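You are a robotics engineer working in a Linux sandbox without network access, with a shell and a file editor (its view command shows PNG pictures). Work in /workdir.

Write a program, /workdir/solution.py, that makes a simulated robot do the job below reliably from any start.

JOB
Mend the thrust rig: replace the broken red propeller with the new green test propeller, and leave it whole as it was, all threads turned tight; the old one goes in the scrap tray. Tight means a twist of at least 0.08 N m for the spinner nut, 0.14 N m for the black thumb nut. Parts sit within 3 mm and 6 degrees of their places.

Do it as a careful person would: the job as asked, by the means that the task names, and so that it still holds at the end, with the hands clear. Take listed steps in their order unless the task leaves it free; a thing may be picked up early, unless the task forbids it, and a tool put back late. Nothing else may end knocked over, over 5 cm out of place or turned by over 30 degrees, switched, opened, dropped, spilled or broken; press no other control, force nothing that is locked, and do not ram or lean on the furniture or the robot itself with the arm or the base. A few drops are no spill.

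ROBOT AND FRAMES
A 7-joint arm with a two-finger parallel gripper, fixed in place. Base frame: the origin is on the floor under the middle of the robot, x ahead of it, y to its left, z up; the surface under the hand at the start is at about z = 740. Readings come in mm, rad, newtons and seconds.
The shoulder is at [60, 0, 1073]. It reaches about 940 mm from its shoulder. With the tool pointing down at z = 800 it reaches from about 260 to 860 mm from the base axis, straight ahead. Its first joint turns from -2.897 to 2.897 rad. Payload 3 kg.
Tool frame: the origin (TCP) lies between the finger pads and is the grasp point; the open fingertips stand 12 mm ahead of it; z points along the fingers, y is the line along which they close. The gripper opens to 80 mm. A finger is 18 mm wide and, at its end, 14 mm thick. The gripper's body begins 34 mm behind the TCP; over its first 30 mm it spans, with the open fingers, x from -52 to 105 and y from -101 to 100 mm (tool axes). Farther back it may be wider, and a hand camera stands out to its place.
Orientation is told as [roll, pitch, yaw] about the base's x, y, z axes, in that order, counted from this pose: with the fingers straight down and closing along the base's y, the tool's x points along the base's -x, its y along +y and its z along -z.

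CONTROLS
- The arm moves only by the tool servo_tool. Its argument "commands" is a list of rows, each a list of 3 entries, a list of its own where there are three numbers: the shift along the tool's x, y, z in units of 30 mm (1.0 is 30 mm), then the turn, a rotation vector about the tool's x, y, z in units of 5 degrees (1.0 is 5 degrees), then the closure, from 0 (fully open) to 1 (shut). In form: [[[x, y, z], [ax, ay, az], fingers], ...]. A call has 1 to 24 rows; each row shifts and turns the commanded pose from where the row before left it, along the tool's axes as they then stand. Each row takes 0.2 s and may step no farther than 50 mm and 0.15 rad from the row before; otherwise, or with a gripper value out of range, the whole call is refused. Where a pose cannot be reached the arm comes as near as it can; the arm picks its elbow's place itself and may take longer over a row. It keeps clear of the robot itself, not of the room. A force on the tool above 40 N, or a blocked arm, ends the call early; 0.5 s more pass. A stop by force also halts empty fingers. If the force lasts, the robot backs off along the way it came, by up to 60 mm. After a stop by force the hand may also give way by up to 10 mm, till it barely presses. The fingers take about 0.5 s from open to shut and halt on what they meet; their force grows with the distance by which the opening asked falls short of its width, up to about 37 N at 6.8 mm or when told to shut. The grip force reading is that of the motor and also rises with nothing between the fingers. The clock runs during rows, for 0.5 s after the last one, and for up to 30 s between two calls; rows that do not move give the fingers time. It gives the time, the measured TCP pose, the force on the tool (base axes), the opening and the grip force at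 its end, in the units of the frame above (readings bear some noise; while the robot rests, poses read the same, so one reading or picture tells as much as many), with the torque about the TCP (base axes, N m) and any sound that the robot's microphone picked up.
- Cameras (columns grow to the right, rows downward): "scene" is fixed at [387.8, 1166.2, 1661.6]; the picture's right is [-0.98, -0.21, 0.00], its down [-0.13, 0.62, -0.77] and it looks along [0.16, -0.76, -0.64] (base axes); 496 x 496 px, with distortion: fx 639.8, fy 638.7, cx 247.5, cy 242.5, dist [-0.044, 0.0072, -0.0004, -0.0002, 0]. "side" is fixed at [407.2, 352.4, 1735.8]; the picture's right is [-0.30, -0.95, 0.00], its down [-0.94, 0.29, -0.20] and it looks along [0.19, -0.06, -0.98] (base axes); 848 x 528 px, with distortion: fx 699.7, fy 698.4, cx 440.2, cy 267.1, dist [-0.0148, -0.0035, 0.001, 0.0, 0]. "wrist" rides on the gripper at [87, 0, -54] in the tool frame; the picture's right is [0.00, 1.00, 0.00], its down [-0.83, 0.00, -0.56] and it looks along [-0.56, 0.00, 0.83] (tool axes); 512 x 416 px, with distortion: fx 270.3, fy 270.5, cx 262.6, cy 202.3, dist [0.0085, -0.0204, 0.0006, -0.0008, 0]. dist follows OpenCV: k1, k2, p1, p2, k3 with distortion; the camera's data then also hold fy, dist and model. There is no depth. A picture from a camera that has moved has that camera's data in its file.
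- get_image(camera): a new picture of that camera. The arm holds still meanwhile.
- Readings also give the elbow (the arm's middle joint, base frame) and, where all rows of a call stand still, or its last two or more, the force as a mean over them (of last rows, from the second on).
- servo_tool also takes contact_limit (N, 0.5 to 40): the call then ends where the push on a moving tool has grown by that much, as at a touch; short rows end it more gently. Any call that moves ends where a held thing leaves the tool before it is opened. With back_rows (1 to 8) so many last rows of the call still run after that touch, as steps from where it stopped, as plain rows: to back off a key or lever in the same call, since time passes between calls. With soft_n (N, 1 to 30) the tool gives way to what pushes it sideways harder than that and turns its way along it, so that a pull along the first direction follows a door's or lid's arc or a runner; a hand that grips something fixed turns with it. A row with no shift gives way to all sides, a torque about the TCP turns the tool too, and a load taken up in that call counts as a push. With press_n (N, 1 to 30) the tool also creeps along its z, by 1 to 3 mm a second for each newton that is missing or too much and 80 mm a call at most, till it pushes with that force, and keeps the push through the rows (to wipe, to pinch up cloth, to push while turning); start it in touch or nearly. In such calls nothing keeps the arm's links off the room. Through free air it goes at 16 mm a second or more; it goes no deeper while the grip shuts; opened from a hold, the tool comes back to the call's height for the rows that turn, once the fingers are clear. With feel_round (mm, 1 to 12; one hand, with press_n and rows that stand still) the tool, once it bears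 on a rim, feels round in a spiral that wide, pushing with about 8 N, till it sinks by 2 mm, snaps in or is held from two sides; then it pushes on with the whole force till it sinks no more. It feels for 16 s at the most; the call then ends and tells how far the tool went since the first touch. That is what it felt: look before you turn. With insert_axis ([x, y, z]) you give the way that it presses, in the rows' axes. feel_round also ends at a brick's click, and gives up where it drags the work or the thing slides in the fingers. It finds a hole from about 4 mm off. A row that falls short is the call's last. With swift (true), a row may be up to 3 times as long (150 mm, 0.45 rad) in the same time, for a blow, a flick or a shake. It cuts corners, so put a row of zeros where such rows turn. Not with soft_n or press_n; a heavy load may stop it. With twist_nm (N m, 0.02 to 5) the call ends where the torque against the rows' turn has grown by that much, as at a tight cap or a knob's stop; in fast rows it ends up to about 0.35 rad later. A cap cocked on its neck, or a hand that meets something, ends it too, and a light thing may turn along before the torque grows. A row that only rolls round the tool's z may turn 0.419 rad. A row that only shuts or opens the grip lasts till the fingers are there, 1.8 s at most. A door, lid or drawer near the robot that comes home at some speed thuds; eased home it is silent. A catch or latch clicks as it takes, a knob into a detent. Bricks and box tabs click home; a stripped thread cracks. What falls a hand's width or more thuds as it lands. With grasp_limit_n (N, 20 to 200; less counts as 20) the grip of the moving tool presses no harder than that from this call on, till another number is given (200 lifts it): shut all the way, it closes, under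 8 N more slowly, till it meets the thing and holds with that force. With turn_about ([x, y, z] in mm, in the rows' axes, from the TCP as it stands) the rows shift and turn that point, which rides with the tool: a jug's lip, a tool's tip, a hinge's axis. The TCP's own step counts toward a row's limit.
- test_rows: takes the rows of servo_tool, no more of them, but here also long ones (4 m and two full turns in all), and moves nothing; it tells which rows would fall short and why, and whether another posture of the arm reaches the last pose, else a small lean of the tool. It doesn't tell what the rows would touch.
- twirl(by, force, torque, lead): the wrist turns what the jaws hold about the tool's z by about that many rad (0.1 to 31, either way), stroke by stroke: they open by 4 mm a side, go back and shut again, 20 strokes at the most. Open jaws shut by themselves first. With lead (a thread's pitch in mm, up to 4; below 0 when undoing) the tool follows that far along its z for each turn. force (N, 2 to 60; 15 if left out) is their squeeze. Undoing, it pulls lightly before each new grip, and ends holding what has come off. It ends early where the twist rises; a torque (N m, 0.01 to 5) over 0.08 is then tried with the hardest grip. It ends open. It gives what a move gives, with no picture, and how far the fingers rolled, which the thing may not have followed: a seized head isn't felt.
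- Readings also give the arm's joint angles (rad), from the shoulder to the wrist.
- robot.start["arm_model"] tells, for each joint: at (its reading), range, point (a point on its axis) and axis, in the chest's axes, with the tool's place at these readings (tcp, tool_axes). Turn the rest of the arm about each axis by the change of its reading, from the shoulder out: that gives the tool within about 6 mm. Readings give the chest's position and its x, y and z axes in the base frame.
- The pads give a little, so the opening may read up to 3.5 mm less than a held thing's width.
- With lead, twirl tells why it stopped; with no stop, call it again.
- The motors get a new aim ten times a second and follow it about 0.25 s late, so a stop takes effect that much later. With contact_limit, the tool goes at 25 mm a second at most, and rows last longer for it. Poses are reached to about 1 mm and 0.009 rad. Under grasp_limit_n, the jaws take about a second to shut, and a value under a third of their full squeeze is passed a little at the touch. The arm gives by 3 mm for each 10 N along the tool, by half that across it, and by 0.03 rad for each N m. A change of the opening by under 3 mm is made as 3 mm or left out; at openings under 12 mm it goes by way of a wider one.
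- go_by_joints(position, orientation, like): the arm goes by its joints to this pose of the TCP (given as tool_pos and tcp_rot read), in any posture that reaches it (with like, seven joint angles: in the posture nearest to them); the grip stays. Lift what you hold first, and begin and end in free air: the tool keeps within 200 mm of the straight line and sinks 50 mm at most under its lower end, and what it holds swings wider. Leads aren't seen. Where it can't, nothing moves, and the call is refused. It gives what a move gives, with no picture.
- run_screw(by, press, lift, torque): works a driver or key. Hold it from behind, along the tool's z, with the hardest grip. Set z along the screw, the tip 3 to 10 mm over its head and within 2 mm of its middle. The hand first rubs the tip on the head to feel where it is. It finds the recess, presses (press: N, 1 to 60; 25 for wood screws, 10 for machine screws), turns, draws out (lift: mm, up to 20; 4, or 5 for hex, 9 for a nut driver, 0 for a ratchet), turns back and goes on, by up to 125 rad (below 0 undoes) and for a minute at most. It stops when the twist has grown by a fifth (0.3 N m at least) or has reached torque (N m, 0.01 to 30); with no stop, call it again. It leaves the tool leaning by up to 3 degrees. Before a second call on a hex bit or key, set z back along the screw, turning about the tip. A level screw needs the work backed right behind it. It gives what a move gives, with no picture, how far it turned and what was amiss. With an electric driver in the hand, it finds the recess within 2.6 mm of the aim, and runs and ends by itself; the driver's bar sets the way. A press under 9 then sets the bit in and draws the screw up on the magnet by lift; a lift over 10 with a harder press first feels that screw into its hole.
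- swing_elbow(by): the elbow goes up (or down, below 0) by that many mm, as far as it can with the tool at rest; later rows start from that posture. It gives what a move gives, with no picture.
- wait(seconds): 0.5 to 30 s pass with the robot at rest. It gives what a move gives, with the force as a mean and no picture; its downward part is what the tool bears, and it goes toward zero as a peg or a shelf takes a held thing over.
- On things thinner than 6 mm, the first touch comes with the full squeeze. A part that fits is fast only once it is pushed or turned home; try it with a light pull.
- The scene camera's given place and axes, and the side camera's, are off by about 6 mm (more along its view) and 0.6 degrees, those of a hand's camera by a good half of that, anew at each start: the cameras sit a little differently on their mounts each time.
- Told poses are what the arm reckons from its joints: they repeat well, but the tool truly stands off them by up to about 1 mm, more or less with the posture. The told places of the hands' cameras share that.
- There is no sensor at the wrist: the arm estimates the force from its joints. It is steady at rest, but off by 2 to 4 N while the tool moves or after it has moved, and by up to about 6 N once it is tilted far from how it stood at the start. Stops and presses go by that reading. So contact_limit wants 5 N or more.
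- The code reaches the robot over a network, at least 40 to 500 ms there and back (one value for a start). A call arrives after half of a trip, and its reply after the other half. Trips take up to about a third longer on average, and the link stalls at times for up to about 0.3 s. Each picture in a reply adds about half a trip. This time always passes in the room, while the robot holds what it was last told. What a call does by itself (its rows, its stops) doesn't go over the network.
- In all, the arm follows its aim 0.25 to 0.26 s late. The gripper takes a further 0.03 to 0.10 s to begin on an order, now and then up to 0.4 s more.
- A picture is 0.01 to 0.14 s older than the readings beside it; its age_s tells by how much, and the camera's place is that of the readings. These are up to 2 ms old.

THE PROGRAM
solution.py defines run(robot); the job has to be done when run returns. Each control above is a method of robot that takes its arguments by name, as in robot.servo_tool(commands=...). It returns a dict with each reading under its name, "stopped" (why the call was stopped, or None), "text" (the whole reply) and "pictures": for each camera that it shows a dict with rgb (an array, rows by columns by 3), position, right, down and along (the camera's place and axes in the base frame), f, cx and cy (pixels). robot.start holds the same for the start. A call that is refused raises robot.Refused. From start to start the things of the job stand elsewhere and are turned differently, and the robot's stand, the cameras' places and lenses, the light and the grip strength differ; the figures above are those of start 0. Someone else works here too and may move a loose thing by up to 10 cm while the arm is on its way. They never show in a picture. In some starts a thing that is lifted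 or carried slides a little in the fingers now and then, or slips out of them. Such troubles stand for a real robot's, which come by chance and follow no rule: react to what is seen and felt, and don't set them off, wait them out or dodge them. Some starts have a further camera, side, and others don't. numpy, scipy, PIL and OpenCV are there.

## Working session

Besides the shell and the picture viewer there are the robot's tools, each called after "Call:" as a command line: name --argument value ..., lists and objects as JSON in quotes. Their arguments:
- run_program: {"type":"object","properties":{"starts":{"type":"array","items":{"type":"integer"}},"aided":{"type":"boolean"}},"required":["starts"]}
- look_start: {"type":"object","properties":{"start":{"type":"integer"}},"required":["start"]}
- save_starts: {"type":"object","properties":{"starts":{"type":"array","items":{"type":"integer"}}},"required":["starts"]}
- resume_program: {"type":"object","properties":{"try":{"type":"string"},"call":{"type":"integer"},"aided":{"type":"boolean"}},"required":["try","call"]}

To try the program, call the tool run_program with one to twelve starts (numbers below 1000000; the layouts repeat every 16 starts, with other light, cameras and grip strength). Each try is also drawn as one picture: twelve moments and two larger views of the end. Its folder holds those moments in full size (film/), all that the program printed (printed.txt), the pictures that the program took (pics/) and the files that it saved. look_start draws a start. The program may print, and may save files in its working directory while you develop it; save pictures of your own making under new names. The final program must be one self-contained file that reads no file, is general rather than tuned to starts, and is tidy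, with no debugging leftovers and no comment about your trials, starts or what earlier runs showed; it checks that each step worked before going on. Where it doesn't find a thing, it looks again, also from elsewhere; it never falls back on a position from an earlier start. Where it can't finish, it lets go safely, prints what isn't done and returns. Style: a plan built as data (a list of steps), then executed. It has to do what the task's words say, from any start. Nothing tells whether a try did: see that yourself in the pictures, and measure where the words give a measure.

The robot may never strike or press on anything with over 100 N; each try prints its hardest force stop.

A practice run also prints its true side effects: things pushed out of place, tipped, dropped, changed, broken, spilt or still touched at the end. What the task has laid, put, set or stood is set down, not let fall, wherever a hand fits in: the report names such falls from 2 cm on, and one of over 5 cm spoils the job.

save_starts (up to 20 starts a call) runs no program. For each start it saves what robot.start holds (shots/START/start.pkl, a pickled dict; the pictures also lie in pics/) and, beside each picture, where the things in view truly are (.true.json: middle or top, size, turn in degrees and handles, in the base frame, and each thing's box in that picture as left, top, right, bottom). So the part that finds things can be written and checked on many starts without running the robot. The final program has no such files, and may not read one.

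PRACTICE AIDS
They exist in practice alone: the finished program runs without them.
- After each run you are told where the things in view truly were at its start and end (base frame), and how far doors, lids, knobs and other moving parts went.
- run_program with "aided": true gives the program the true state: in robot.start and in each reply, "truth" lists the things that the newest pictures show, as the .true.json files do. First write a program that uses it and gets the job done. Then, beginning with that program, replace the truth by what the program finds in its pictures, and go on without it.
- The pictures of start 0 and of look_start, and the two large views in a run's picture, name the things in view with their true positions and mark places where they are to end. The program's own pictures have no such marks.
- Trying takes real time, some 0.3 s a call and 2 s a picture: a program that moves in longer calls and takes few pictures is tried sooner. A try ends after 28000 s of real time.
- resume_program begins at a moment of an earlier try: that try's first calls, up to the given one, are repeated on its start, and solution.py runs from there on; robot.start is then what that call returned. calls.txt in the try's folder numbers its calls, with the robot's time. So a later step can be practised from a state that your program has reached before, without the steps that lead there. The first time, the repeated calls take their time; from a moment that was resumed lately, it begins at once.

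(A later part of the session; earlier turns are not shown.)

```bash
cd /workdir; cat src/d_job.py
```

```text
# ---------------------------------------------------------------- the job

@dataclass
class Part:
    name: str
    shape: list                    # upright solids on its foot
    wide: float                    # between the jaws
    tall: float
    middle: float                  # height over its foot at which it shows in a picture
    grip: float                    # height of the TCP over its foot
    seat: float                    # height of its foot on the rig
    reach: float                   # its radius, with the fingers round it
    along: float = 0.0             # its place along the guard's bar
    door: tuple = (-150, 0, 0)     # from its home to where it is carried on and off the rig, in the rig's axes
    across: float = 0.0            # between jaws that stand a quarter turn off, unless it is round
    tight: float = 0.0             # the twist asked for, N m
    lead_in: float = 0.0           # height over its seat at which it rests on the bare thread
    colour: object = None
    length: float = 0.0
    on_rig: bool = True
    fell: bool = False             # it has slipped from the fingers, and so may lie anyhow
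    place: np.ndarray = None       # its foot, where last seen or put
    yaw: float = 0.0
    home: np.ndarray = None        # its foot on the rig
    spot: np.ndarray = None        # the place on the bench that is kept for it
    rise: float = 0.0              # how far a nut stands over its seat
    in_hand: np.ndarray = None     # its foot in the hand's frame
    askew: float = 0.0             # its yaw less the hand's
    lean: np.ndarray = None        # the hand's tilt, at yaw 0, with which it stands upright
    sag: float = 0.0               # how far it may hang below its foot in the hand

    @property
    def at_home(self):
        """On the rig, or lying loose where it belongs."""
        return self.on_rig or apart(self.place, self.home) < 8

    def width(self, askew=None):
        """What comes between the jaws when they stand that much askew."""
        askew = self.askew if askew is None else askew
        return max(self.wide, self.wide * abs(np.cos(askew)) + self.across * abs(np.sin(askew)))


def rig_parts():
    nut = dict(grip=13.5, reach=26, lead_in=5.0)
    thumb = dict(nut, shape=[(0, 0, 0, 0, 10, 0, 12)], wide=20.0, tall=12.0, middle=8.0, tight=0.14,
                 seat=GUARD_SEAT + GUARD_THICK)
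    guard = [(0, 0, 0, 0, 70, 0, GUARD_THICK), (0, 0, 83, 0, BAR_HALF, 0, GUARD_THICK), (0, 0, 8, 0, 9, 0, GUARD_TALL)]
    blades = dict(shape=[(0, 0, 55, 0, 9, 0, 10)], wide=HUB_WIDE, tall=HUB_TALL, middle=5.0, grip=13.7,
                  seat=HUB_SEAT, reach=65, across=40.0)
    parts = [Part('near thumb nut', along=-POST_SPAN, door=(-46, -46, 0), **thumb),
             Part('far thumb nut', along=POST_SPAN, door=(-90, 0, 0), **thumb),
             Part('guard', guard, wide=17.5, tall=GUARD_TALL, middle=3.0, grip=19.0, seat=GUARD_SEAT, reach=92,
                  across=34.0),
             Part('spinner nut', [(0, 0, 0, 0, 7.5, 0, 21)], wide=15.0, tall=21.0, middle=15.0, seat=75.8,
                  door=(-150, 60, 0), tight=0.08, **nut),
             Part('red propeller', colour=redness, length=104, **blades),
             Part('green propeller', colour=greenness, length=127, on_rig=False, **blades)]
    return {part.name: part for part in parts}


class Job:
    CLEAR = 165.0                  # height of the TCP at which the hand clears the rig
    CONE = 0.45                    # half of a stroke that swings the leaning hand round a nut

    def __init__(self, robot):
        self.arm = Arm(robot)
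        self.cameras = [name for name in ('side', 'scene') if name in robot.start['pictures']]
        self.parts = rig_parts()
        self.guard, self.spinner = self.parts['guard'], self.parts['spinner nut']
        self.propellers = [part for part in self.parts.values() if part.colour]
        self.nuts = [part for part in self.parts.values() if part.tight]
        self.bench = BENCH
        self.rig = self.tray = self.held = None
        self.away = None           # the bearing from the rig's front to its back
        self.blade_yaw = None      # how the old blades stood
        self.grid = self.bare = self.clutter = None
        self.before = None         # pictures of the rig, and the nuts as they lay in them
        self.vain_grips = []

    # ------------------------------------------------------------ getting about

    def level(self, place, height):
        return at_height(place, self.bench + height)

    def over(self, place, tilt):
        """Where a hand that backs out of `place` along its own axis is clear of the rig, however it is rolled."""
        back, clear = turn(tilt) @ UP, self.CLEAR + 60 * max(np.linalg.norm(tilt) - 0.15, 0)
        return place + back * max(self.bench + clear - place[2], 0) / back[2]

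    def rise(self):
        arm = self.arm
        over = self.over(arm.aim, arm.tilt)
        if arm.place[2] < over[2] - 3:
            arm.creep(over) if np.linalg.norm(arm.tilt) > 0.2 else arm.run(arm.path(over, step=25))

    def travel(self, place, yaw, tilt=None):
        """Out, across, and slowly in along the hand's axis to `place`."""
        arm = self.arm
        self.rise()
        arm.sync()
        if tilt is None:
            tilt = max(arm.lean(place), arm.lean(self.over(place, NO_TILT)), key=np.linalg.norm)
        over, rows = self.over(place, tilt), []
        if abs(yaw - arm.yaw) > 1.5 and arm.can_turn(arm.aim, yaw):
            rows = arm.path(arm.aim, tilt=arm.lean(arm.aim)) + arm.roll(yaw)
        arm.run(rows + arm.path(over, yaw, tilt) + arm.rest())
        arm.square_elbow()
        if place[2] < over[2]:
            if np.linalg.norm(arm.place - over) + 100 * np.linalg.norm(arm.measured()[2] - tilt) > 12:
                raise Trouble('the arm does not get over its goal')
            arm.creep(place)

    def solids(self, but):
        """Points all through the rig, the tray and the parts other than `but`."""
        things = [(FITTINGS, self.level(self.rig.place, 0), self.away),
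                  (TRAY, self.level(self.tray.place, 0), self.tray.yaw)] if self.tray else []
        things += [(part.shape, part.place, part.yaw) for part in self.parts.values() if part is not but]
        return np.concatenate([fill(*thing) for thing in things])

    def clear_height(self, solids, place, yaw, tilt):
        """The least height of the TCP at which the hand and the held part pass over all that is there."""
        part = self.held
        foot = orientation(yaw, tilt) @ part.in_hand
        solids = solids[distances(solids, place) < 220]
        on_wood = self.room(part, place) > part.reach + 6 and np.linalg.norm(tilt) < 0.2
        ground = np.max(solids[distances(solids, place + foot) < part.reach + 6, 2] - self.bench,
                        initial=3 if on_wood else CLUTTER)
        least, height = ground + 7 + 0.35 * part.tall + part.sag - foot[2], self.CLEAR
        while height > least:
            gap = hand_gaps(solids, self.level(place, height), yaw, tilt, part.width()).min()
            if gap < 9:
                break
            height -= gap - 7
        return max(height, least)

    def door(self, part):
        return part.home + spin(self.away) @ part.door

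    def carry(self, place, yaw, tilt):
        """Take the held part to over `place`, no higher than things require, so that a fall would be short."""
        arm, part, rows = self.arm, self.held, []
        solids = self.solids(part)
        arm.sync()
        while arm.aim[2] < self.bench + self.clear_height(solids, arm.aim, arm.yaw, arm.tilt) - 12:
            rows += arm.path(arm.back(14), step=20)
        by_door = (apart(arm.aim, part.home) < 20) != (apart(place, part.home) < 20)
        stops = np.array([arm.aim] + [self.door(part)] * by_door + [place])
        marks = np.cumsum([0] + [apart(*leg) + 0.01 for leg in zip(stops, stops[1:])])
        leans = spin(-arm.yaw) @ arm.tilt, spin(-yaw) @ tilt
        count = max(marks[-1] / 14, (abs(yaw - arm.yaw) + np.linalg.norm(leans[1] - leans[0])) / 0.13)
        way = []
        for share in np.linspace(0, 1, int(count) + 2):
            turned = arm.yaw + (yaw - arm.yaw) * share
            way.append((np.array([np.interp(share * marks[-1], marks, axis) for axis in stops.T]),
                        turned, spin(turned) @ (leans[0] + (leans[1] - leans[0]) * share)))
        heights = [self.clear_height(solids, *pose) for pose in way]
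        for (point, *axes), height in zip(way[1:], np.maximum(heights[:-1], heights[1:])):
            if abs(self.bench + height - arm.aim[2]) > 4:
                rows += arm.path(self.level(arm.aim, height), step=20)
            rows += arm.path(self.level(point, height), *axes, step=20)
        arm.run(rows + arm.rest())
        self.check_hold()

    def roomiest(self, part, choices, shut=False):
        """Of the poses (place, yaw, tilt, cost) at a part, the one in reach where the hand is least hemmed in."""
        arm = self.arm
        choices = [(place, yaw, tilt, cost) for place, yaw, tilt, cost in choices if arm.can_turn(place, yaw)
                   and arm.reaches(place, tilt) and arm.reaches(self.over(place, tilt), tilt)]
        if not choices:
            raise Trouble(f'the {part.name} is out of reach')
        clouds = [points[distances(points, choices[0][0]) < 300] for points in (self.solids(part), self.clutter)]

        def hemmed_in(place, yaw, tilt, cost):
            opening = 0 if shut else part.width(None if self.held else part.yaw - yaw) + MARGIN
            known, other = (hand_gaps(points[points[:, 2] > place[2] - hover(tilt) + 1], place, yaw, tilt, opening)
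                            for points in clouds)
            if known[:len(HAND)].min() < 1.5:
                return np.inf
            return cost + np.sum(400 * np.exp(-known / 2) + 60 * np.exp(-other / 2))

        costs = [hemmed_in(*choice) for choice in choices]
        if min(costs) == np.inf:
            raise Trouble(f'there is no room for the hand at the {part.name}')
        return choices[np.argmin(costs)][:3]

    def yaws_along(self, place, yaw):
        """The hand's yaws along a line, each with a cost that favours the camera on the robot's side."""
        bearing = self.arm.bearing(place)
        choices = nearest_angle(yaw, bearing, np.pi) + np.pi * np.arange(-1, 2)
        return [(one, 2 * abs(one - bearing - 0.3)) for one in choices]

    # ------------------------------------------------------------ looking for things

    def look_at(self, place, height, yaw=None):
        """A picture from the hand, with `place` well in front of the fingers."""
        yaw = self.arm.bearing(place) if yaw is None else yaw
        self.travel(self.level(place - heading(yaw) * height / 7, height), yaw)
        return self.arm.look()

    def lookouts(self):
        """Pictures from high over the bench, beginning near the rig."""
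        arm = self.arm
        first = arm.bearing(self.rig.place if self.rig else arm.place)
        for radius, aside in ((480, 0), (480, -0.55), (480, 0.55), (620, 0), (620, -0.5), (380, -1.1), (380, 1.1)):
            self.travel(self.level(arm.shoulder + heading(first + aside) * radius, 310), first + aside)
            yield arm.look()

    def overviews(self):
        """Pictures of the rig from two fixed places before it."""
        self.rise()
        self.arm.run(self.arm.jaws(80))
        for before, height in ((90, 175), (170, 330)):
            self.travel(self.level(self.rig.place - heading(self.away) * before, height), self.away)
            yield self.arm.look()

    def confirm(self, find, height, hint):
        """Look at a likely place from close by, and follow up what shows near it."""
        for _ in range(3):
            if hint is None or apart(hint, self.arm.shoulder) > 880:
                break
            at_rig = self.away is not None and apart(hint, self.rig.place) < 150
            view = self.look_at(hint, 190 + max(height - 40, 0), self.away if at_rig else None)
            seen = find(view, self.level(hint, height), 130)
            if seen and apart(seen.place, hint) < 30:
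                seen.eye = view.eye
                return seen
            hint = seen and seen.place
        return None

    def search(self, name, find, height, last=None):
        """Find a thing: where it was, else with the room's cameras, else from all over the bench."""
        def hints():
            yield last
            middle = self.level(self.rig.place if self.rig else self.arm.place, height)
            for camera in self.cameras:
                yield find(self.arm.look(camera), middle, 600)
            for view in self.lookouts():
                yield find(view, self.level(self.arm.place + heading(self.arm.yaw) * 60, height), 350)

        for hint in filter(None, hints()):
            seen = self.confirm(find, height, hint.place)
            if seen:
                return seen
        raise Trouble(f'the {name} is not to be seen')

    def finder(self, part):
        if part is self.guard:
            return find_guard
        if part.colour:
            return lambda *where: find_propeller(*where, part.colour, part.length, self.rig.place)
        solids = self.solids(part)
        others = self.clutter[distances(self.clutter, self.rig.place) > 200]

        def find(view, centre, half):
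            found = [one for one in find_nuts(view, centre, half, bool(part.along), solids)
                     if distances(others, one.place).min(initial=99) > 6 or apart(one.place, part.place) < 15]
            return min(found, key=lambda one: apart(one.place, part.place if half > 200 else centre), default=None)
        return find

    def note_scene(self):
        """Keep pictures of the rig, by which a nut that falls can be told from all else."""
        self.before = list(self.overviews()), [fill(nut.shape, nut.place) for nut in self.nuts]

    def find_fallen(self, part):
        """Look for a part that may have come down on or near the rig."""
        plate, find = self.level(self.rig.place, PLATE_TOP + 4), self.finder(part)
        for old, view in zip(self.before[0], self.overviews()):
            if part is self.guard:
                seen = find_leaning_guard(view, self.level(plate - heading(self.away) * 70, 0), self.away + np.pi)
            elif part.colour:
                seen = find(view, plate, 160)
            else:
                seen = self.find_fallen_nut(part, old, view)
            if seen:
                seen.eye = view.eye if seen.eye is None else seen.eye
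                return seen
        return None

    def find_fallen_nut(self, nut, old, view):
        """A change on bare wood has to look like the nut; on anything else it is taken on trust, for a while."""
        solids = self.solids(nut)
        ignored = self.before[1] + [fill(other.shape, other.place) for other in self.nuts if other is not nut]
        for change in find_changes(old, view, self.level(self.rig.place, PLATE_TOP + 4), np.concatenate(ignored)):
< truncated lines 284-811 >
...ilt = self.arm.lean(nut.home + UP * (nut.grip + 6))
        size = np.linalg.norm(tilt)
        return tilt * (1 / np.cos(self.CONE) + 0.005 / size) if cone and size else tilt

    @staticmethod
    def nut_pose(nut, foot, tilt):
        """The TCP for a grip on a nut; a leaning hand stands higher, to keep its fingertips clear."""
        return foot + UP * (nut.grip - 6) + turn(tilt) @ UP * (6 + 26 * np.linalg.norm(tilt))

    def stroke_start(self, nut, way, cone):
        """Yaw and tilt at which a stroke begins; `way` is 1 to tighten, -1 to undo."""
        bearing, tilt = self.arm.bearing(nut.home), self.thread_tilt(nut, cone)
        if cone:
            return bearing + way * self.CONE, spin(way * self.CONE) @ tilt
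        return bearing + TWIST_RANGE[way > 0], tilt

    def regrip(self, nut, way, cone, force):
        """Open, go back round the nut with the fingertips lifted clear, and grip it again."""
        arm = self.arm
        yaw, tilt = self.stroke_start(nut, way, cone)
        pose = self.nut_pose(nut, nut.home + UP * max(nut.rise, 1.5), tilt)
        if apart(arm.place, pose) > 6 or arm.place[2] > pose[2] + 8:
            arm.run(arm.jaws(nut.wide + 12))
            self.travel(pose, yaw, tilt)
        else:
            arm.run(arm.jaws(nut.wide + 9) + arm.path(arm.aim + UP * 4) + arm.roll(yaw))
            arm.sync()
            arm.run(arm.path(pose, yaw, tilt) + arm.rest())
        arm.settle(pose, arm.measured()[1], tilt, within=0.7, tries=2)
        self.shut_on(nut, force)

    def turn_nut(self, nut, way, cone, twist=None, angle=None, sweep=0.41):
        """One stroke with the jaws shut. Returns whether the twist stopped it."""
        arm = self.arm
        angle = angle or (2 * self.CONE if cone else STROKE)
        before, (start, yaw, tilt) = arm.measured()[1], (arm.aim, arm.yaw, arm.tilt)
        climb = -way * angle * LEAD / (2 * np.pi) * (way < 0 or nut.rise > 2)
        if cone:
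            rows = []
            for share in np.linspace(0, 1, int(np.ceil(angle / min(sweep, 0.1))) + 1)[1:]:
                swung = spin(-way * angle * share) @ tilt
                shift = self.nut_pose(nut, start, swung) - self.nut_pose(nut, start, tilt) + UP * climb * share
                rows.append(arm.row(start + shift, yaw - way * angle * share, swung))
        else:
            rows = arm.roll(yaw - way * angle, climb, sweep)
        stopped = arm.send(rows, **({'twist_nm': twist} if twist else {}))
        if stopped and 'torque' not in stopped:
            raise Trouble(stopped)
        nut.rise = float(np.clip(nut.rise + (arm.measured()[1] - before) * LEAD / (2 * np.pi), 0, nut.lead_in + 0.5))
        return bool(stopped)

    def comes_free(self):
        """A light pull, and back: does the gripped nut follow the hand?"""
        arm = self.arm
        height, aim = arm.place[2], arm.aim
        arm.send(arm.path(at_height(aim, max(aim[2], height) + 3.4), step=1.2) + arm.rest(2))
        follows = arm.place[2] - height > 1.7
        arm.run(arm.path(aim))
        return follows

    def unscrew(self, nut):
        """Turn the nut till a pull lifts it, then take it off with the hand's back to the rig."""
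        leaning = self.thread_tilt(nut, cone=False).any()
        if nut.on_rig:
            self.sight_post(nut)
            if leaning:
                self.regrip(nut, -1, True, FIRM)
                self.turn_nut(nut, -1, True)
            for _ in range(16):
                self.regrip(nut, -1, False, LIGHT if leaning else FIRM)
                self.turn_nut(nut, -1, False)
                if nut.rise > nut.lead_in - 1.5 and self.comes_free():
                    break
            else:
                raise GiveUp(f'the {nut.name} does not come off')
        nut.rise = nut.lead_in
        try:
            self.regrip(nut, -1, True, FIRM)
        except Trouble:
            raise self.miss(nut, 'is not on its thread')
        self.lift(nut, nut.home + UP * nut.rise, 10)

    def sight_post(self, nut):
        """Take a thumb nut's place anew with the arm in the posture that it will work in."""
        if not nut.along or nut.rise:
            return
        arm, rig = self.arm, self.rig
        arm.run(arm.jaws(80))
        self.travel(self.level(nut.home, self.CLEAR), arm.bearing(nut.home))
        place, axes, share = locate_guard(arm.look(), rig.place, spin(rig.yaw), [0.5, 0.5, 0.5], [0.001, 0.001, 0.002])
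        if share > 0.3:
            nut.home = self.level(place + axes[:, 0] * nut.along, nut.seat)

    def start_thread(self, nut):
        """Set the nut on its thread and turn it till a pull no longer lifts it."""
        arm = self.arm
        cone = self.thread_tilt(nut, cone=False).any()
        if nut is self.spinner and nut.fell:
            self.lay_free(nut)
            self.set_blades(self.parts['green propeller'], self.blade_yaw)
        self.centre_nut(nut)
        yaw, tilt = self.stroke_start(nut, 1, True)
        pose = nut.home + UP * nut.lead_in - orientation(yaw, tilt) @ nut.in_hand
        self.carry(pose, yaw, tilt)
        for ahead, aside in ((0, 0), (0, 0), (1.3, 0), (-1.3, 0), (0, 1.3), (0, -1.3)):
            arm.close_in(pose + UP * 8 + spin(yaw) @ [ahead, aside, 0], yaw, tilt)
            height = arm.touch(pose[2] - 4)
            self.check_hold()
            upside_down = nut.fell and nut.along and (height is None or height < pose[2] - 2)
            if height is not None and height < pose[2] + 2.5 and not upside_down:
                nut.rise = nut.lead_in
                self.turn_nut(nut, 1, cone, angle=None if cone else self.CONE - TWIST_RANGE[0])
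                if not self.comes_free():
                    self.check_hold()
                    self.held, nut.on_rig, nut.place = None, True, nut.home
                    return
            arm.creep(at_height(arm.aim, pose[2] + 14))
            self.check_hold()
            if upside_down:
                self.set_aside(nut)
                self.turn_over(nut)
                raise Trouble(f'the {nut.name} sank too far onto its stud, and has been turned over')
        raise Trouble(f'the {nut.name} did not take the thread')

    def pull_up(self, nut, cone):
        """Turn the nut with a hard grip, then try it twice: does it at once take more than the twist asked?"""
        self.regrip(nut, 1, cone, WRENCH)
        self.turn_nut(nut, 1, cone, twist=nut.tight + 0.2, angle=0.9, sweep=0.1)
        for _ in range(2):
            self.regrip(nut, 1, cone, WRENCH)
            if not self.turn_nut(nut, 1, cone, twist=nut.tight + 0.06, angle=0.3, sweep=0.04):
                return False
        return True

    def tighten(self, nut):
        """Run the nut down till it takes its twist, and feel that it sits on its seat."""
        arm = self.arm
        leaning = self.thread_tilt(nut, cone=False).any()
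        if leaning:
            self.regrip(nut, 1, True, FIRM)
            self.turn_nut(nut, 1, True)
        for _ in range(int(nut.rise / LEAD * 1.2) + 4):
            self.regrip(nut, 1, False, LIGHT)
            left = (nut.rise + 0.1) / LEAD * 2 * np.pi
            self.turn_nut(nut, 1, False, angle=left if nut.rise and left < STROKE else STROKE)
            if not nut.rise and self.pull_up(nut, leaning):
                break
        else:
            raise Trouble(f'the {nut.name} does not get tight')
        if self.comes_free():
            nut.on_rig = False
            raise Trouble(f'the {nut.name} is not on its thread')
        self.let_go(nut)
        nut.rise = max(self.feel_top(nut.home + UP * nut.tall, arm.yaw) - nut.home[2] - nut.tall, 0.0)
        if nut.rise > 1.5:
            raise Trouble(f'the {nut.name} stands over its seat')
        nut.rise = 0.0

    # ------------------------------------------------------------ the steps of the plan

    def take_off(self, name):
        part = self.parts[name]
        if part.on_rig:
            self.check_spot(part)
        self.hold(part)
        self.set_aside(part)

    def note_blades(self, name):
        self.blade_yaw = self.blades_on_shaft(self.parts[name])

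    def screw_on(self, name):
        nut = self.parts[name]
        if not nut.on_rig:
            self.start_thread(nut)
        self.tighten(nut)

    def scrap(self, name):
        """Set the propeller down in the middle of the tray, along its length."""
        arm, part = self.arm, self.parts[name]
        tray = self.seek_tray()
        self.hold(part)
        across = heading(tray.yaw + np.pi / 2)
        spot = self.level(tray.place + across * 10 * np.sign(np.dot(across, arm.shoulder - tray.place)), TRAY_FLOOR)
        self.lower_onto(part, spot, self.yaws_along(spot, tray.yaw))
        round_it = Chart(arm.look(), at_height(arm.place, spot[2]) - heading(arm.yaw) * 20, 22, 1.0)
        if np.median(warmth(round_it.rgb)[round_it.known]) > 0.17:
            raise Trouble('the tray is no longer under the hand')
        self.note_left(part)
        self.let_go(part)
        tray = self.seek_tray()
        seen = self.finder(part)(arm.look(), self.level(tray.place, TRAY_FLOOR + 5), 40)
        if seen is None or any(np.abs((seen.place - tray.place) @ spin(tray.yaw))[:2] > (50, 40)):
            raise Trouble(f'the {name} does not show in the tray')

    def mount_propeller(self, name):
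        """Slip the hub over the shaft, then set the blades as the old ones stood."""
        arm, part = self.arm, self.parts[name]
        if not part.on_rig:
            self.hold(part)
            yaw, clear = self.blade_yaw, SHAFT_TOP - HUB_SEAT
            pose = part.home - orientation(yaw) @ part.in_hand
            self.carry(pose, yaw, NO_TILT)
            for ahead, aside in ((0, 0), (1.4, 0), (-1.4, 0), (0, 1.4), (0, -1.4), (2.8, 0), (-2.8, 0)):
                arm.close_in(pose + UP * (clear + 4) + spin(yaw) @ [ahead, aside, 0], yaw, NO_TILT)
                height = arm.touch(pose[2] - 3)
                self.check_hold()
                if height is not None and height < pose[2] + 8:
                    break
                arm.creep(at_height(arm.aim, pose[2] + clear + 14))
            else:
                self.set_aside(part)
                raise Trouble(f'the {name} does not go on the shaft')
            part.on_rig, part.place = True, part.home
            self.let_go(part)
        self.set_blades(part, self.blade_yaw)

    def mount_guard(self):
        """Set the guard over its two studs, aimed by how it shows in the hand."""
        arm, guard = self.arm, self.guard
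        near, far = (part.home for part in self.parts.values() if part.along)
        home, clear = at_height((near + far) / 2, guard.home[2]), STUD_TOP - GUARD_SEAT
        bar = direction(far - near)
        if not guard.on_rig:
            self.hold(guard)
            yaw = nearest_angle(bar - guard.askew, arm.bearing(home) + 0.8, np.pi)
            bar = yaw + guard.askew
            self.carry(home, yaw, NO_TILT)
            place, axes = guard.in_hand, HAND_DOWN @ spin(guard.askew)
            for ahead, aside in ((0, 0), (0, 0), (1.2, 0), (-1.2, 0), (0, 1.2), (0, -1.2)):
                view = arm.look()
                hand, hand_axes = view.tool
                place, axes, share = locate_guard(view, hand + hand_axes @ place, hand_axes @ axes,
                                                  [4, 4, 4], [0.1, 0.1, 0.03])
                if share < 0.25:
                    self.set_aside(guard)
                    raise Trouble('the guard does not show clearly in the hand')
                place, axes = hand_axes.T @ (place - hand), hand_axes.T @ axes
                yaw, tilt = yaw_and_tilt(spin(bar) @ axes.T, yaw)
                pose = home - orientation(yaw, tilt) @ place
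                arm.close_in(pose + UP * (clear + 3) + spin(bar) @ [ahead, aside, 0], yaw, tilt)
                height = arm.touch(pose[2] - 4)
                self.check_hold()
                if height is not None and height < pose[2] + 3:
                    break
                arm.creep(at_height(arm.aim, pose[2] + clear + 13))
            else:
                self.set_aside(guard)
                raise Trouble('the guard does not go on its posts')
            guard.on_rig, guard.place, guard.yaw = True, home, bar
            self.let_go(guard)
        try:
            self.check_guard()
        except Trouble:
            guard.on_rig, guard.fell = False, True
            raise

    def check_guard(self):
        rig = self.rig
        self.travel(self.level(rig.place, 175), self.arm.bearing(rig.place))
        place, axes, share = locate_guard(self.arm.look(), rig.place, spin(rig.yaw), [4, 4, 4], [0.1, 0.1, 0.1])
        if share < 0.3 or np.linalg.norm(place - rig.place) > 2.5 or axes[2, 2] < np.cos(0.035):
            raise Trouble('the guard does not sit on its posts')

    def withdraw(self):
        arm = self.arm
        bearing = arm.bearing(self.rig.place)
        arm.run(arm.jaws(80))
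        self.travel(self.level(self.rig.place - heading(bearing) * 220, 320), bearing)


PLAN = [
    ('find the rig', Job.find_rig),
    ('measure the rig', Job.measure_rig),
    ('survey the bench', Job.survey_bench),
    ('look over the whole rig', Job.note_scene),
    ('take off the near thumb nut', Job.take_off, 'near thumb nut'),
    ('take off the far thumb nut', Job.take_off, 'far thumb nut'),
    ('take off the guard', Job.take_off, 'guard'),
    ('note how the blades stand', Job.note_blades, 'red propeller'),
    ('look over the open rig', Job.note_scene),
    ('take off the spinner nut', Job.take_off, 'spinner nut'),
    ('put the red propeller in the scrap tray', Job.scrap, 'red propeller'),
    ('put the green propeller on the shaft', Job.mount_propeller, 'green propeller'),
    ('look over the rig with its new propeller', Job.note_scene),
    ('screw the spinner nut on tight', Job.screw_on, 'spinner nut'),
    ('put the guard on its posts', Job.mount_guard),
    ('look over the rig with its guard', Job.note_scene),
    ('screw the near thumb nut on tight', Job.screw_on, 'near thumb nut'),
    ('screw the far thumb nut on tight', Job.screw_on, 'far thumb nut'),
    ('check the guard', Job.check_guard),
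    ('take the hand clear', Job.withdraw),
]
TRIES = 8


def attempt(job, title, action, *arguments):
    for _ in range(TRIES):
        try:
            return action(job, *arguments)
        except Trouble as trouble:
            print(f'{title}: {trouble}')
            job.recover()
    raise GiveUp(f'{TRIES} tries failed')


def run(robot):
    job = Job(robot)
    for number, step in enumerate(PLAN):
        try:
            attempt(job, *step)
        except Exception as reason:
            job.stand_down()
            print(f'Stopped at "{step[0]}": {reason!r}.')
            print('Not done: ' + '; '.join(title for title, *_ in PLAN[number:]) + '.')
            return
    print('The rig is mended.')
```

```bash
cd /workdir; sed -n 283,560p src/d_job.py
```

```text
        for change in find_changes(old, view, self.level(self.rig.place, PLATE_TOP + 4), np.concatenate(ignored)):
            if distances(solids, change.place).min() > 20:
                seen = self.confirm(self.finder(nut), nut.middle, change.place)
                if seen:
                    return seen
            elif sum(apart(place, change.place) < 20 for place, _, _ in self.vain_grips) < 4:
                return change
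        return None

    def seek(self, part):
        find, height = self.finder(part), part.place[2] - self.bench + part.middle
        seen = self.confirm(find, height, part.place)
        if part.fell and (not seen or apart(seen.place, self.rig.place) < 175):
            fallen = self.find_fallen(part)
            if fallen and (not seen or part is self.guard or apart(fallen.place, seen.place) > 15):
                seen = fallen
        seen = seen or self.search(part.name, find, height)
        part.place, part.yaw = at_height(seen.place, part.place[2]), seen.yaw
        return seen

    def come_close(self, part, seen, yaw, over):
        """Stand `over` the bench above a loose part, and see that it is still there."""
        for _ in range(3):
            last, seen = seen, self.finder(part)(self.look_at(seen.place, over, yaw), seen.place, 40)
            if seen is None or apart(seen.place, part.place) > 15:
                break
            if apart(seen.place, last.place) < 7:
                return seen
        raise Trouble(f'the {part.name} is not where it was seen')

    # ------------------------------------------------------------ holding and letting go

    def shut_on(self, part, force=FIRM):
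        if abs(self.arm.grip(force) - part.width()) > 3.5:
            raise Trouble(f'the jaws did not get the {part.name}')

    def check_hold(self):
        part = self.held
        if part and self.arm.empty:
            self.note_left(part, fell=True)
            raise Trouble(f'the {part.name} slipped from the fingers')

    def note_left(self, part, fell=False):
        arm = self.arm
        part.place, part.yaw = self.level(arm.place + arm.axes @ part.in_hand, 0), arm.yaw + part.askew
        part.fell, self.held = part.fell or fell, None

    def lift(self, part, foot, by, sag=0.0):
        """Draw a gripped part straight up, off whatever its foot stands on."""
        arm = self.arm
        _, yaw, tilt = arm.measured()
        part.in_hand, part.lean, part.sag = arm.axes.T @ (foot - arm.place) * [1, 0, 1], spin(-yaw) @ tilt, sag
        if arm.send(arm.path(arm.aim + UP * by, step=2.0), contact_limit=11 if part.tight else 18) and not arm.empty:
            part.on_rig = part.at_home and not sag
            raise Trouble(f'the {part.name} sticks')
        self.held, part.on_rig = part, False
        self.check_hold()

    def let_go(self, part):
        arm = self.arm
        arm.run(arm.jaws(max(arm.opening, part.wide) + 14) + arm.rest())
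        self.held = None
        arm.sync()
        arm.creep(arm.back(part.tall + 14))

    def lower_onto(self, part, place, yaws):
        """Bring the held part, upright and at the best of the (yaw, cost), down till it stands at `place`."""
        arm, choices = self.arm, []
        for yaw, cost in yaws:
            tilt = spin(yaw) @ part.lean
            pose = place - orientation(yaw, tilt) @ part.in_hand
            choices.append((pose, yaw, max(tilt, arm.lean(pose), key=np.linalg.norm), cost))
        try:
            pose, yaw, tilt = self.roomiest(part, choices)
        except Trouble:
            self.shun(place, 20)
            raise
        self.carry(pose, yaw, tilt)
        if arm.aim[2] > pose[2] + 18 + part.sag:
            arm.creep(pose + UP * (14 + part.sag))
        height = arm.touch(place[2] + TIP - 3)
        self.check_hold()
        if height is None or height > pose[2] + 4 + 0.35 * part.tall + part.sag:
            self.shun(place, 20)
            raise Trouble(f'the {part.name} did not come to stand')

    def set_aside(self, part):
        """Stand the held part on its spot, or on another if something has come to lie there."""
        if part.spot is None or self.room(part, part.spot) < part.reach + 4:
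            part.spot = self.free_spot(part)
        self.lower_onto(part, part.spot, [(self.arm.yaw + more, 3 * abs(more)) for more in np.arange(-16, 17) * 0.2])
        self.note_left(part)
        self.let_go(part)

    def recover(self):
        """After a trouble: keep what is safely held, leave all else, and get clear."""
        arm = self.arm
        arm.sync()
        if self.held and arm.empty:
            self.note_left(self.held, fell=True)
        if self.held:
            arm.send(arm.path(arm.back(20), step=5.0), contact_limit=20)
        else:
            arm.send(arm.jaws(min(max(arm.opening + 8, 30), 80)) + arm.rest())
            arm.send(arm.path(self.over(arm.aim, arm.tilt), step=5.0), contact_limit=20)

    def stand_down(self):
        """Put down whatever is held, on a free spot or else right below, and take the hand up."""
        for last_resort in (False, False, True):
            try:
                self.recover()
                if self.held and last_resort:
                    self.arm.send(self.arm.path(self.level(self.arm.aim, TIP), step=5.0), contact_limit=6)
                    self.let_go(self.held)
                elif self.held:
                    self.set_aside(self.held)
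                return self.rise()
            except Exception as trouble:
                print(f'standing down: {trouble}')

    # ------------------------------------------------------------ the rig and the bench

    def find_rig(self):
        self.arm.run(self.arm.jaws(80))
        self.rig = self.search('rig', find_guard, GUARD_SEAT + 3)

    def measure_rig(self):
        """Feel the guard's height, then find its place and the camera's mount from four sides."""
        arm, rough = self.arm, self.rig
        bearing = arm.bearing(rough.place)
        views = [self.look_at(rough.place - heading(bearing) * 60, 260)]
        for quarter in range(4):
            self.travel(self.level(rough.place, 175), bearing - 1.5 + quarter * np.pi / 2)
            views.append(arm.look())
        rough.place = self.level(rough.place, GUARD_SEAT)
        rough = calibrate(views, rough)[1]
        if rough.score < 0.35:
            self.rig = None
            self.find_rig()
            raise Trouble('the guard does not show clearly')
        yaw = nearest_angle(rough.yaw + np.pi / 2, bearing + 0.8, np.pi)
        self.bench = self.feel_top(rough.place + UP * GUARD_TALL, yaw) - GUARD_SEAT - GUARD_TALL
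        arm.run(arm.jaws(80))
        rough.place = self.level(rough.place, GUARD_SEAT)
        arm.mount, self.rig = calibrate(views, rough)
        self.rig.yaw = nearest_angle(self.rig.yaw, bearing, np.pi)
        self.away = nearest_angle(self.rig.yaw + np.pi / 2, bearing, np.pi)
        for part in self.parts.values():
            part.home = self.level(self.rig.place + heading(self.rig.yaw) * part.along, part.seat)
            part.place, part.yaw = part.home, self.rig.yaw

    def feel_top(self, top, yaw):
        """The height of a flat top near `top`, felt with the shut fingers."""
        arm = self.arm
        arm.run(arm.jaws(0))
        self.travel(top + UP * (TIP + 9), yaw)
        height = arm.touch(top[2] + TIP - 8)
        tilt = np.linalg.norm(arm.tilt)
        self.rise()
        if height is None:
            raise Trouble('the fingers felt nothing where they should')
        return height - TIP - (9 * tilt if tilt > 0.02 else 0)

    def survey_bench(self):
        """Find the spare parts, chart the bare wood before the rig and keep a spot on it for each part."""
        rig, green = self.rig, self.parts['green propeller']
        self.bare = seen = False
        for along in (100, -180):
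            view = self.look_at(rig.place + heading(rig.yaw) * along - heading(self.away) * 240, 320, self.away)
            wood, known = self.chart_wood(view)
            self.bare, seen = self.bare | wood, seen | known
        behind = (self.grid - rig.place) @ heading(self.away)
        taken = ndimage.binary_opening(seen & ~self.bare) & (distances(self.grid, rig.place) > 135)
        taken[1::2], taken[:, 1::2] = False, False
        self.clutter = np.concatenate([self.grid[taken & ((height <= CLUTTER) | (behind > 130))] + UP * height
                                       for height in (12, 25, CLUTTER, 70, 110)])
        spare = self.search(green.name, self.finder(green), PEG_SEAT + green.middle)
        green.place, green.yaw = self.level(spare.place, PEG_SEAT), spare.yaw
        self.bare &= behind < 0
        self.shun(green.place, 50)
        self.seek_tray()
        for part in sorted(self.parts.values(), key=lambda one: -one.reach):
            if not part.colour:
                part.spot = self.free_spot(part)

    def seek_tray(self):
        self.tray = self.search('scrap tray', lambda *where: find_tray(*where, self.rig.place), TRAY_RIM - 8, self.tray)
        return self.tray

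    def chart_wood(self, view):
        """Which cells of the bench's grid show bare wood, and which show at all."""
        chart = Chart(view, self.level(self.rig.place, 0), 520, 4.0)
        self.grid = chart.points
        wood = ndimage.binary_closing(wooden(chart) & (chart.rgb[..., 0] > 0.45 * wood_tone(chart)[1]))
        return wood, ndimage.binary_erosion(chart.known, iterations=2)

    def check_spot(self, part):
        """Take whatever has come to lie near the part's spot off the chart of bare wood."""
        wood, known = self.chart_wood(self.look_at(part.spot, 220))
        for other in self.parts.values():
            if not other.on_rig:
                known &= distances(self.grid, other.place) > other.reach
        self.bare &= wood | ~known | (distances(self.grid, part.spot) > part.reach + 30)

    def shun(self, place, radius):
        self.bare &= distances(self.grid, place) > radius

    def room(self, part, place):
        """How far the bare wood reaches round `place`, up to the other loose parts."""
        gaps = [apart(place, other.place) - other.reach + 10 for other in self.parts.values()
                if other is not part and not other.on_rig]
        return min([distances(self.grid[~self.bare], place).min()] + gaps)

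    def free_spot(self, part):
        """Bare wood in easy reach, clear of the rig, the way to it, the edges and the other parts and their spots."""
        spare = ndimage.distance_transform_edt(self.bare) * 4.0 - part.reach
        for other in self.parts.values():
            taken = other.spot if other.on_rig else other.place
            if other is not part and taken is not None:
                spare = np.minimum(spare, distances(self.grid, taken) - other.reach - part.reach)
        reach, away = distances(self.grid, self.arm.shoulder), distances(self.grid, self.rig.place)
        in_the_way = np.maximum(part.reach + 90 - distances(self.grid, self.door(self.guard)), 0)
        worth = np.minimum(spare, 40) + 3 * np.minimum(spare - 12, 0) - 0.1 * away - in_the_way
        worth[(reach < 370) | (reach > 730) | (away < (190 if part is self.guard else 215)) | (spare < 0)] = -np.inf
        if not np.isfinite(worth.max()):
            raise Trouble(f'there is no room for the {part.name}')
        return self.grid[np.unravel_index(np.argmax(worth), worth.shape)]

    # ------------------------------------------------------------ picking parts up

    def hold(self, part):
        """Have the part in hand, wherever it lies by now; a propeller squarely by its hub."""
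        if self.held is part and not (part.colour and part.sag):
            self.check_hold()
        elif part is self.guard:
            self.pick_guard()
        elif part.colour:
            self.pick_propeller(part)
        elif part.at_home:
            self.unscrew(part)
        else:
            self.grab(part, self.seek(part))

    def miss(self, part, what):
        """A loose part that is not where it belongs after all has to be sought."""
        if not part.on_rig and part.at_home:
            part.place = self.level(self.door(part), 0)
        return Trouble(f'the {part.name} {what}')

    def reach_for(self, part, seen, grips, shut=False):
        """Bring the fingertips down round a part that lies anyhow, or shut onto its top; returns its foot.

        Of the grips (yaw, pitch, cost) the roomiest is taken, and one that came to nothing is not soon taken again.
        """
        arm, solids = self.arm, self.solids(part)

        def ground(place):
            under = solids[distances(solids, place) < 4, 2] - self.bench
            top = under[under < HUB_SEAT - 5].max(initial=0)
            return self.level(place, top if top < 25 else PLATE_TOP)

        sight = seen.place - seen.eye
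        foot = ground(seen.place + sight * (ground(seen.place)[2] + part.middle - seen.place[2]) / sight[2])
        choices = []
        for (yaw, pitch, cost), higher in product(grips, (part.tall,) if shut else (0, PLATE_TOP - 1)):
            tilt = pitched(yaw, pitch)
            place = foot + UP * (hover(tilt) + higher) - heading(yaw) * 3 * np.sin(pitch)
            again = sum(apart(place, at) < 15 and abs(yaw - at_yaw) < 0.5 and np.linalg.norm(tilt - at_tilt) < 0.2
                        for at, at_yaw, at_tilt in self.vain_grips)
            choices.append((place, yaw, tilt, cost + 6 * higher + 40 * again))
        place, yaw, tilt = self.roomiest(part, choices, shut)
        self.vain_grips.append((place, yaw, tilt))
        self.rise()
        arm.run(arm.jaws(0 if shut else part.width(part.yaw - yaw) + MARGIN))
        self.travel(place + turn(tilt) @ UP * 14, yaw, tilt)
        arm.send(arm.path(place + turn(tilt) @ UP * 2, step=1.5) + arm.rest(), contact_limit=7)
        arm.touch(self.bench + hover(tilt))
        return foot
```

```bash
cd /workdir; sed -n 560,815p src/d_job.py
```

```text
        return foot

    def free_grips(self, seen, askew=None):
        """Grips at all pitches, and at all yaws or else at these angles to the part's line."""
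        bearing = self.arm.bearing(seen.place)
        yaws = ([(seen.yaw + half * np.pi + off, 60 * abs(off)) for half in range(-2, 4) for off in askew] if askew
                else [(bearing + more, 0) for more in np.arange(*TWIST_RANGE, 0.2)])
        return [(yaw, pitch, cost + 20 * abs(pitch) + abs(yaw - bearing))
                for yaw, cost in yaws for pitch in (*PITCH_RANGE, -0.6, -0.45, -0.3, -0.15, 0, 0.15, 0.35)]

    def grab(self, part, seen, grips=None):
        """Pick up a part as it lies; blades that stand over a fallen spinner are first turned aside."""
        for blades in self.propellers:
            if blades.on_rig and part is self.spinner and apart(seen.place, blades.home) < blades.reach:
                self.set_blades(blades, self.rig.yaw)
        grips = grips or self.free_grips(seen, part.colour and (0, -0.35, 0.35, -0.7, 0.7))
        foot = self.reach_for(part, seen, grips)
        if not 1.5 < self.arm.grip(LIGHT) < part.wide + 10:
            raise Trouble(f'the jaws did not get the {part.name}')
        self.lift(part, foot, 8, sag=0.25 * part.reach)
        if part.tight and abs(self.arm.opening - part.wide) < 1.5:
            self.arm.grip(FIRM)
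        self.vain_grips.clear()

    def draw(self, part, seen, way):
        """Press the shut fingertips on a propeller and draw it along the bench."""
        arm = self.arm
        foot = self.reach_for(part, seen, self.free_grips(seen), shut=True)
        arm.send(arm.rest(5) + arm.path(arm.aim + way, step=4.0), press_n=7, insert_axis=(-arm.axes[2]).tolist())
        arm.sync()
        part.place = self.level(foot + way, 0)

    def lay_free(self, part):
        """See that a loose part lies on open wood, with room for the hand all round."""
        back = heading(self.away)
        for _ in range(4):
            if part.at_home and not self.held:
                self.hold(part)
            if self.held:
                self.set_aside(part)
            seen = self.seek(part)
            at_rig = apart(seen.place, self.rig.place) < (135 if part.colour else 205)
            if not at_rig and self.room(part, seen.place) > 25 and not self.arm.lean(part.place).any():
                return seen
            if at_rig and part.colour:
                self.draw(part, seen, back * np.dot(self.door(part) - seen.place - back * 10, back))
            else:
                self.grab(part, seen)
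        raise Trouble(f'the {part.name} does not lie free')

    def lay_flat(self, part):
        """Feel whether a fallen propeller lies flat; one that stands on edge is drawn sideways to topple it."""
        for _ in range(4):
            seen = self.lay_free(part)
            top = self.feel_top(self.level(seen.place, part.wide), self.arm.bearing(seen.place))
            if top < self.bench + part.tall + 2.5:
                return seen
            aside = heading(seen.yaw + np.pi / 2) * 30
            self.draw(part, seen, max(aside, -aside, key=lambda way: self.room(part, seen.place + way)))
        raise Trouble(f'the {part.name} does not lie flat')

    def tip_over(self, nut, yaw):
        """Turn the nut's side that faces along `yaw` downward; returns the way that its top faces then.

        The hand has to lean for that. Where it has no room to, the nut is first swivelled on the bench.
        """
        seen = self.seek(nut)
        arm, pose = self.arm, nut.place + UP * nut.grip
        grips = [(yaw + swivel + np.pi * half, PITCH_RANGE[1 - half % 2], 10 * abs(swivel))
                 for swivel in np.arange(-3, 4) * np.pi / 4 for half in range(-3, 4)]
        _, best, tilt = self.roomiest(nut, [(pose, one, pitched(one, pitch), cost) for one, pitch, cost in grips])
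        pitch = np.dot(tilt, pitched(best, 1))
        swivel = nearest_angle(best + np.pi * (pitch < 0) - yaw, 0)
        if abs(swivel) > 0.1:
            arm.run(arm.jaws(nut.wide + MARGIN))
            self.travel(pose, nearest_angle(yaw, arm.bearing(pose) + 0.8 - swivel / 2, np.pi))
            arm.grip(LIGHT)
            arm.run(arm.roll(arm.yaw + swivel, sweep=0.2) + arm.jaws(nut.wide + MARGIN) + arm.rest())
            seen = self.seek(nut)
        self.grab(nut, seen, [(best, pitch, 0)])
        nut.lean = pitched(0, sum(PITCH_RANGE)) - nut.lean
        nut.in_hand = orientation(0, nut.lean).T @ -UP * hover(nut.lean)
        self.set_aside(nut)
        return self.arm.yaw + np.pi * (np.dot(nut.lean, pitched(0, 1)) > 0)

    def stand_up(self, nut):
        """Turn a lying nut square to the jaws, feel which end of the spinner is its foot, and tip it onto that."""
        arm, pose = self.arm, nut.place + UP * nut.grip
        yaws = arm.bearing(pose) - 0.4 + np.arange(4) * np.pi / 4
        arm.run(arm.jaws(46))
        self.travel(pose, yaws[0])
        for yaw in yaws:
            arm.run(arm.jaws(46) + arm.roll(yaw) + arm.rest())
            if arm.grip(LIGHT) < min(nut.wide, nut.tall) + 1.3:
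                break
        if nut.along:
            yaw += np.pi / 2
        else:
            arm.run(arm.jaws(30) + arm.path(pose + heading(yaw) * 15, step=8.0) + arm.rest())
            yaw += np.pi * (arm.grip(LIGHT) < 13.3)
        arm.run(arm.jaws(34) + arm.rest())
        self.tip_over(nut, yaw)

    def turn_over(self, nut):
        yaw = self.arm.bearing(nut.place)
        for _ in range(2):
            yaw = self.tip_over(nut, yaw)

    def centre_nut(self, nut):
        """Two grips at right angles bring a nut that stands on open wood onto the hand's axis."""
        arm = self.arm
        for _ in range(4):
            seen = self.lay_free(nut)
            bearing, either = arm.bearing(seen.place), nut.place + UP * (nut.tall + nut.wide) / 2
            if not nut.fell or -1.8 < self.feel_top(either, bearing) - self.bench - nut.tall < 3:
                break
            self.stand_up(nut)
        else:
            raise Trouble(f'the {nut.name} does not stand up')
        facing = np.clip(nearest_angle(direction(self.rig.place - seen.place), bearing), bearing - 1.5, bearing + 1.5)
        foot = self.level(self.come_close(nut, seen, facing + np.pi / 2, 75).place, 0)
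        arm.run(arm.jaws(nut.wide + 24) + arm.path(foot + UP * (nut.tall + TIP + 8), step=20))
        arm.creep(foot + UP * nut.grip)
        arm.settle(foot + UP * nut.grip, facing + np.pi / 2, NO_TILT, within=0.7)
        self.shut_on(nut, LIGHT)
        first = arm.place
        arm.run(arm.jaws(nut.wide + MARGIN) + arm.roll(facing) + arm.rest())
        self.shut_on(nut, LIGHT)
        ahead = arm.axes[:, 0] * [1, 1, 0]
        foot = self.level(arm.place + ahead * np.dot(first - arm.place, ahead), 0)
        lean = np.linalg.norm(self.thread_tilt(nut, cone=True))
        if lean:
            tilt = pitched(arm.yaw, lean)
            pose = self.nut_pose(nut, foot, tilt)
            arm.run(arm.jaws(nut.wide + 6) + arm.path(arm.aim + pose - arm.place, tilt=tilt, step=2.0) + arm.rest())
            arm.settle(pose, arm.yaw, tilt)
        self.shut_on(nut)
        self.lift(nut, foot, 8)

    def grip_top(self, part, foot, yaw, slant=NO_TILT):
        """From close above, shut the jaws on the guard's block or on a hub."""
        arm, up = self.arm, turn(slant) @ UP
        pose = foot + up * part.grip
        tilt = slant if slant.any() else arm.lean(pose)
        near = pose + up * max(24, np.dot(arm.aim - pose, up) - 70)
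        arm.run(arm.jaws(part.width() + MARGIN) + arm.path(near, yaw, tilt))
        arm.creep(pose)
        arm.settle(pose, yaw, tilt, within=0.4)
        self.shut_on(part)

    def pick_guard(self):
        """Grip the guard's block, square to the guard, which may lean on something after a fall."""
        arm, guard = self.arm, self.guard
        if guard.at_home:
            place, axes = guard.home, spin(self.rig.yaw)
            yaw = nearest_angle(self.rig.yaw, arm.bearing(place) + 0.8, np.pi)
            self.travel(self.level(place, self.CLEAR), yaw)
            view = arm.look()
        else:
            seen = self.seek(guard)
            up = turn(seen.tilt) @ UP
            pose = seen.place + up * (guard.grip - guard.middle)
            tilt = max(seen.tilt, arm.lean(pose), key=np.linalg.norm)
            yaw = self.roomiest(guard, [(pose, one, tilt, cost + 30 * askew) for askew in (0, np.pi / 2)
                                        for one, cost in self.yaws_along(pose, seen.yaw - askew)])[1]
            self.travel(pose + up * 90 - heading(yaw) * 16, yaw, tilt)
            view = arm.look()
            seen = find_guard(view, seen.place, 40, seen.tilt) or seen
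            place, axes = seen.place - up * guard.middle, turn(seen.tilt) @ spin(seen.yaw)
        doubt = 20 if guard.fell else 1
        foot, axes, share = locate_guard(view, place, axes, [5, 5, 0.3 * doubt], [0.005 * doubt, 0.005 * doubt, 0.1])
        if share < (0.18 if guard.fell else 0.3):
            raise self.miss(guard, 'does not show clearly')
        bar, slant = yaw_and_tilt(axes @ HAND_DOWN, yaw)
        if np.linalg.norm(slant) < 0.04:
            slant = NO_TILT
        if abs(foot[2] - place[2]) < 2:
            foot = at_height(foot, place[2])
        yaw = nearest_angle(bar, yaw, np.pi / 2)
        guard.askew = nearest_angle(bar - yaw, 0.5, np.pi)
        self.grip_top(guard, foot, yaw, slant)
        self.lift(guard, foot, 20, sag=guard.reach * np.linalg.norm(slant))
        guard.lean = NO_TILT

    def blades_on_shaft(self, part):
        """The yaw of the hand that grips the propeller on the shaft."""
        bearing = self.arm.bearing(part.home)
        for aside in (0, 1.5):
            seen = self.finder(part)(self.look_at(part.home, self.CLEAR, bearing + aside), part.home + UP * 5, 10)
            if seen is not None and apart(seen.place, part.home) < 20:
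                part.yaw = nearest_angle(seen.yaw, bearing + 0.8, np.pi)
                return part.yaw
        raise self.miss(part, 'does not show on the shaft')

    def set_blades(self, part, line):
        """Turn a propeller that sits loose on the shaft till its blades lie along `line`."""
        arm = self.arm
        for _ in range(4):
            yaw = self.blades_on_shaft(part)
            off = nearest_angle(line - yaw, 0, np.pi)
            if abs(off) < 0.04:
                return
            self.grip_top(part, part.home, yaw)
            arm.run(arm.roll(arm.yaw + off, sweep=0.05) + arm.rest())
            self.let_go(part)
        raise Trouble(f'the blades of the {part.name} do not stay in line')

    def pick_propeller(self, part):
        """Grip the hub across the blades."""
        if part.at_home:
            foot, yaw = part.home, self.blades_on_shaft(part)
        else:
            seen = self.lay_flat(part) if part.fell else self.seek(part)
            pose = part.place + UP * part.grip
            yaws = self.yaws_along(pose, seen.yaw)
            yaw = self.roomiest(part, [(pose, one, self.arm.lean(pose), cost) for one, cost in yaws])[1]
            seen = self.come_close(part, seen, yaw, 125)
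            yaw = nearest_angle(seen.yaw, yaw, np.pi)
            foot = self.locate_hub(part, seen, yaw)
            if foot[2] > self.bench + TRAY_FLOOR + 1:
                self.shun(foot, 50)
        self.grip_top(part, foot, yaw)
        self.lift(part, foot, 20 if part.at_home else 14)

    def locate_hub(self, part, seen, yaw):
        """The foot of a loose propeller's hub, from its bore as seen from two sides."""
        arm = self.arm
        across = yaw + np.pi / 2 * np.sign(arm.bearing(seen.place) + 0.3 - yaw)
        top = seen.place + UP * (HUB_TALL - part.middle)
        weight, pull = np.zeros((3, 3)), np.zeros(3)
        for side in (across, yaw):
            arm.run(arm.roll(side))
            arm.creep(self.level(seen.place - heading(side) * 20, 88))
            view = arm.look()
            bore = find_hole(view, top, 14)
            if bore is None:
                raise Trouble(f'the hub of the {part.name} does not show')
            ray = (bore.place - view.eye) / np.linalg.norm(bore.place - view.eye)
            sideways = np.eye(3) - np.outer(ray, ray)
            weight, pull = weight + sideways, pull + sideways @ view.eye
        top = np.linalg.solve(weight, pull)
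        rest = min((0.0, TRAY_FLOOR, PEG_SEAT), key=lambda one: abs(self.bench + one + HUB_TALL - top[2]))
        if abs(self.bench + rest + HUB_TALL - top[2]) > 4:
            raise Trouble(f'the hub of the {part.name} does not show clearly')
        part.place = self.level(top, rest)
        return part.place

    # ------------------------------------------------------------ threads

    def thread_tilt(self, nut, cone):
        """The lean that the hand needs at this nut; a swing round it needs a little more."""
        tilt = self.arm.lean(nut.home + UP * (nut.grip + 6))
        size = np.linalg.norm(tilt)
        return tilt * (1 / np.cos(self.CONE) + 0.005 / size) if cone and size else tilt

    @staticmethod
```

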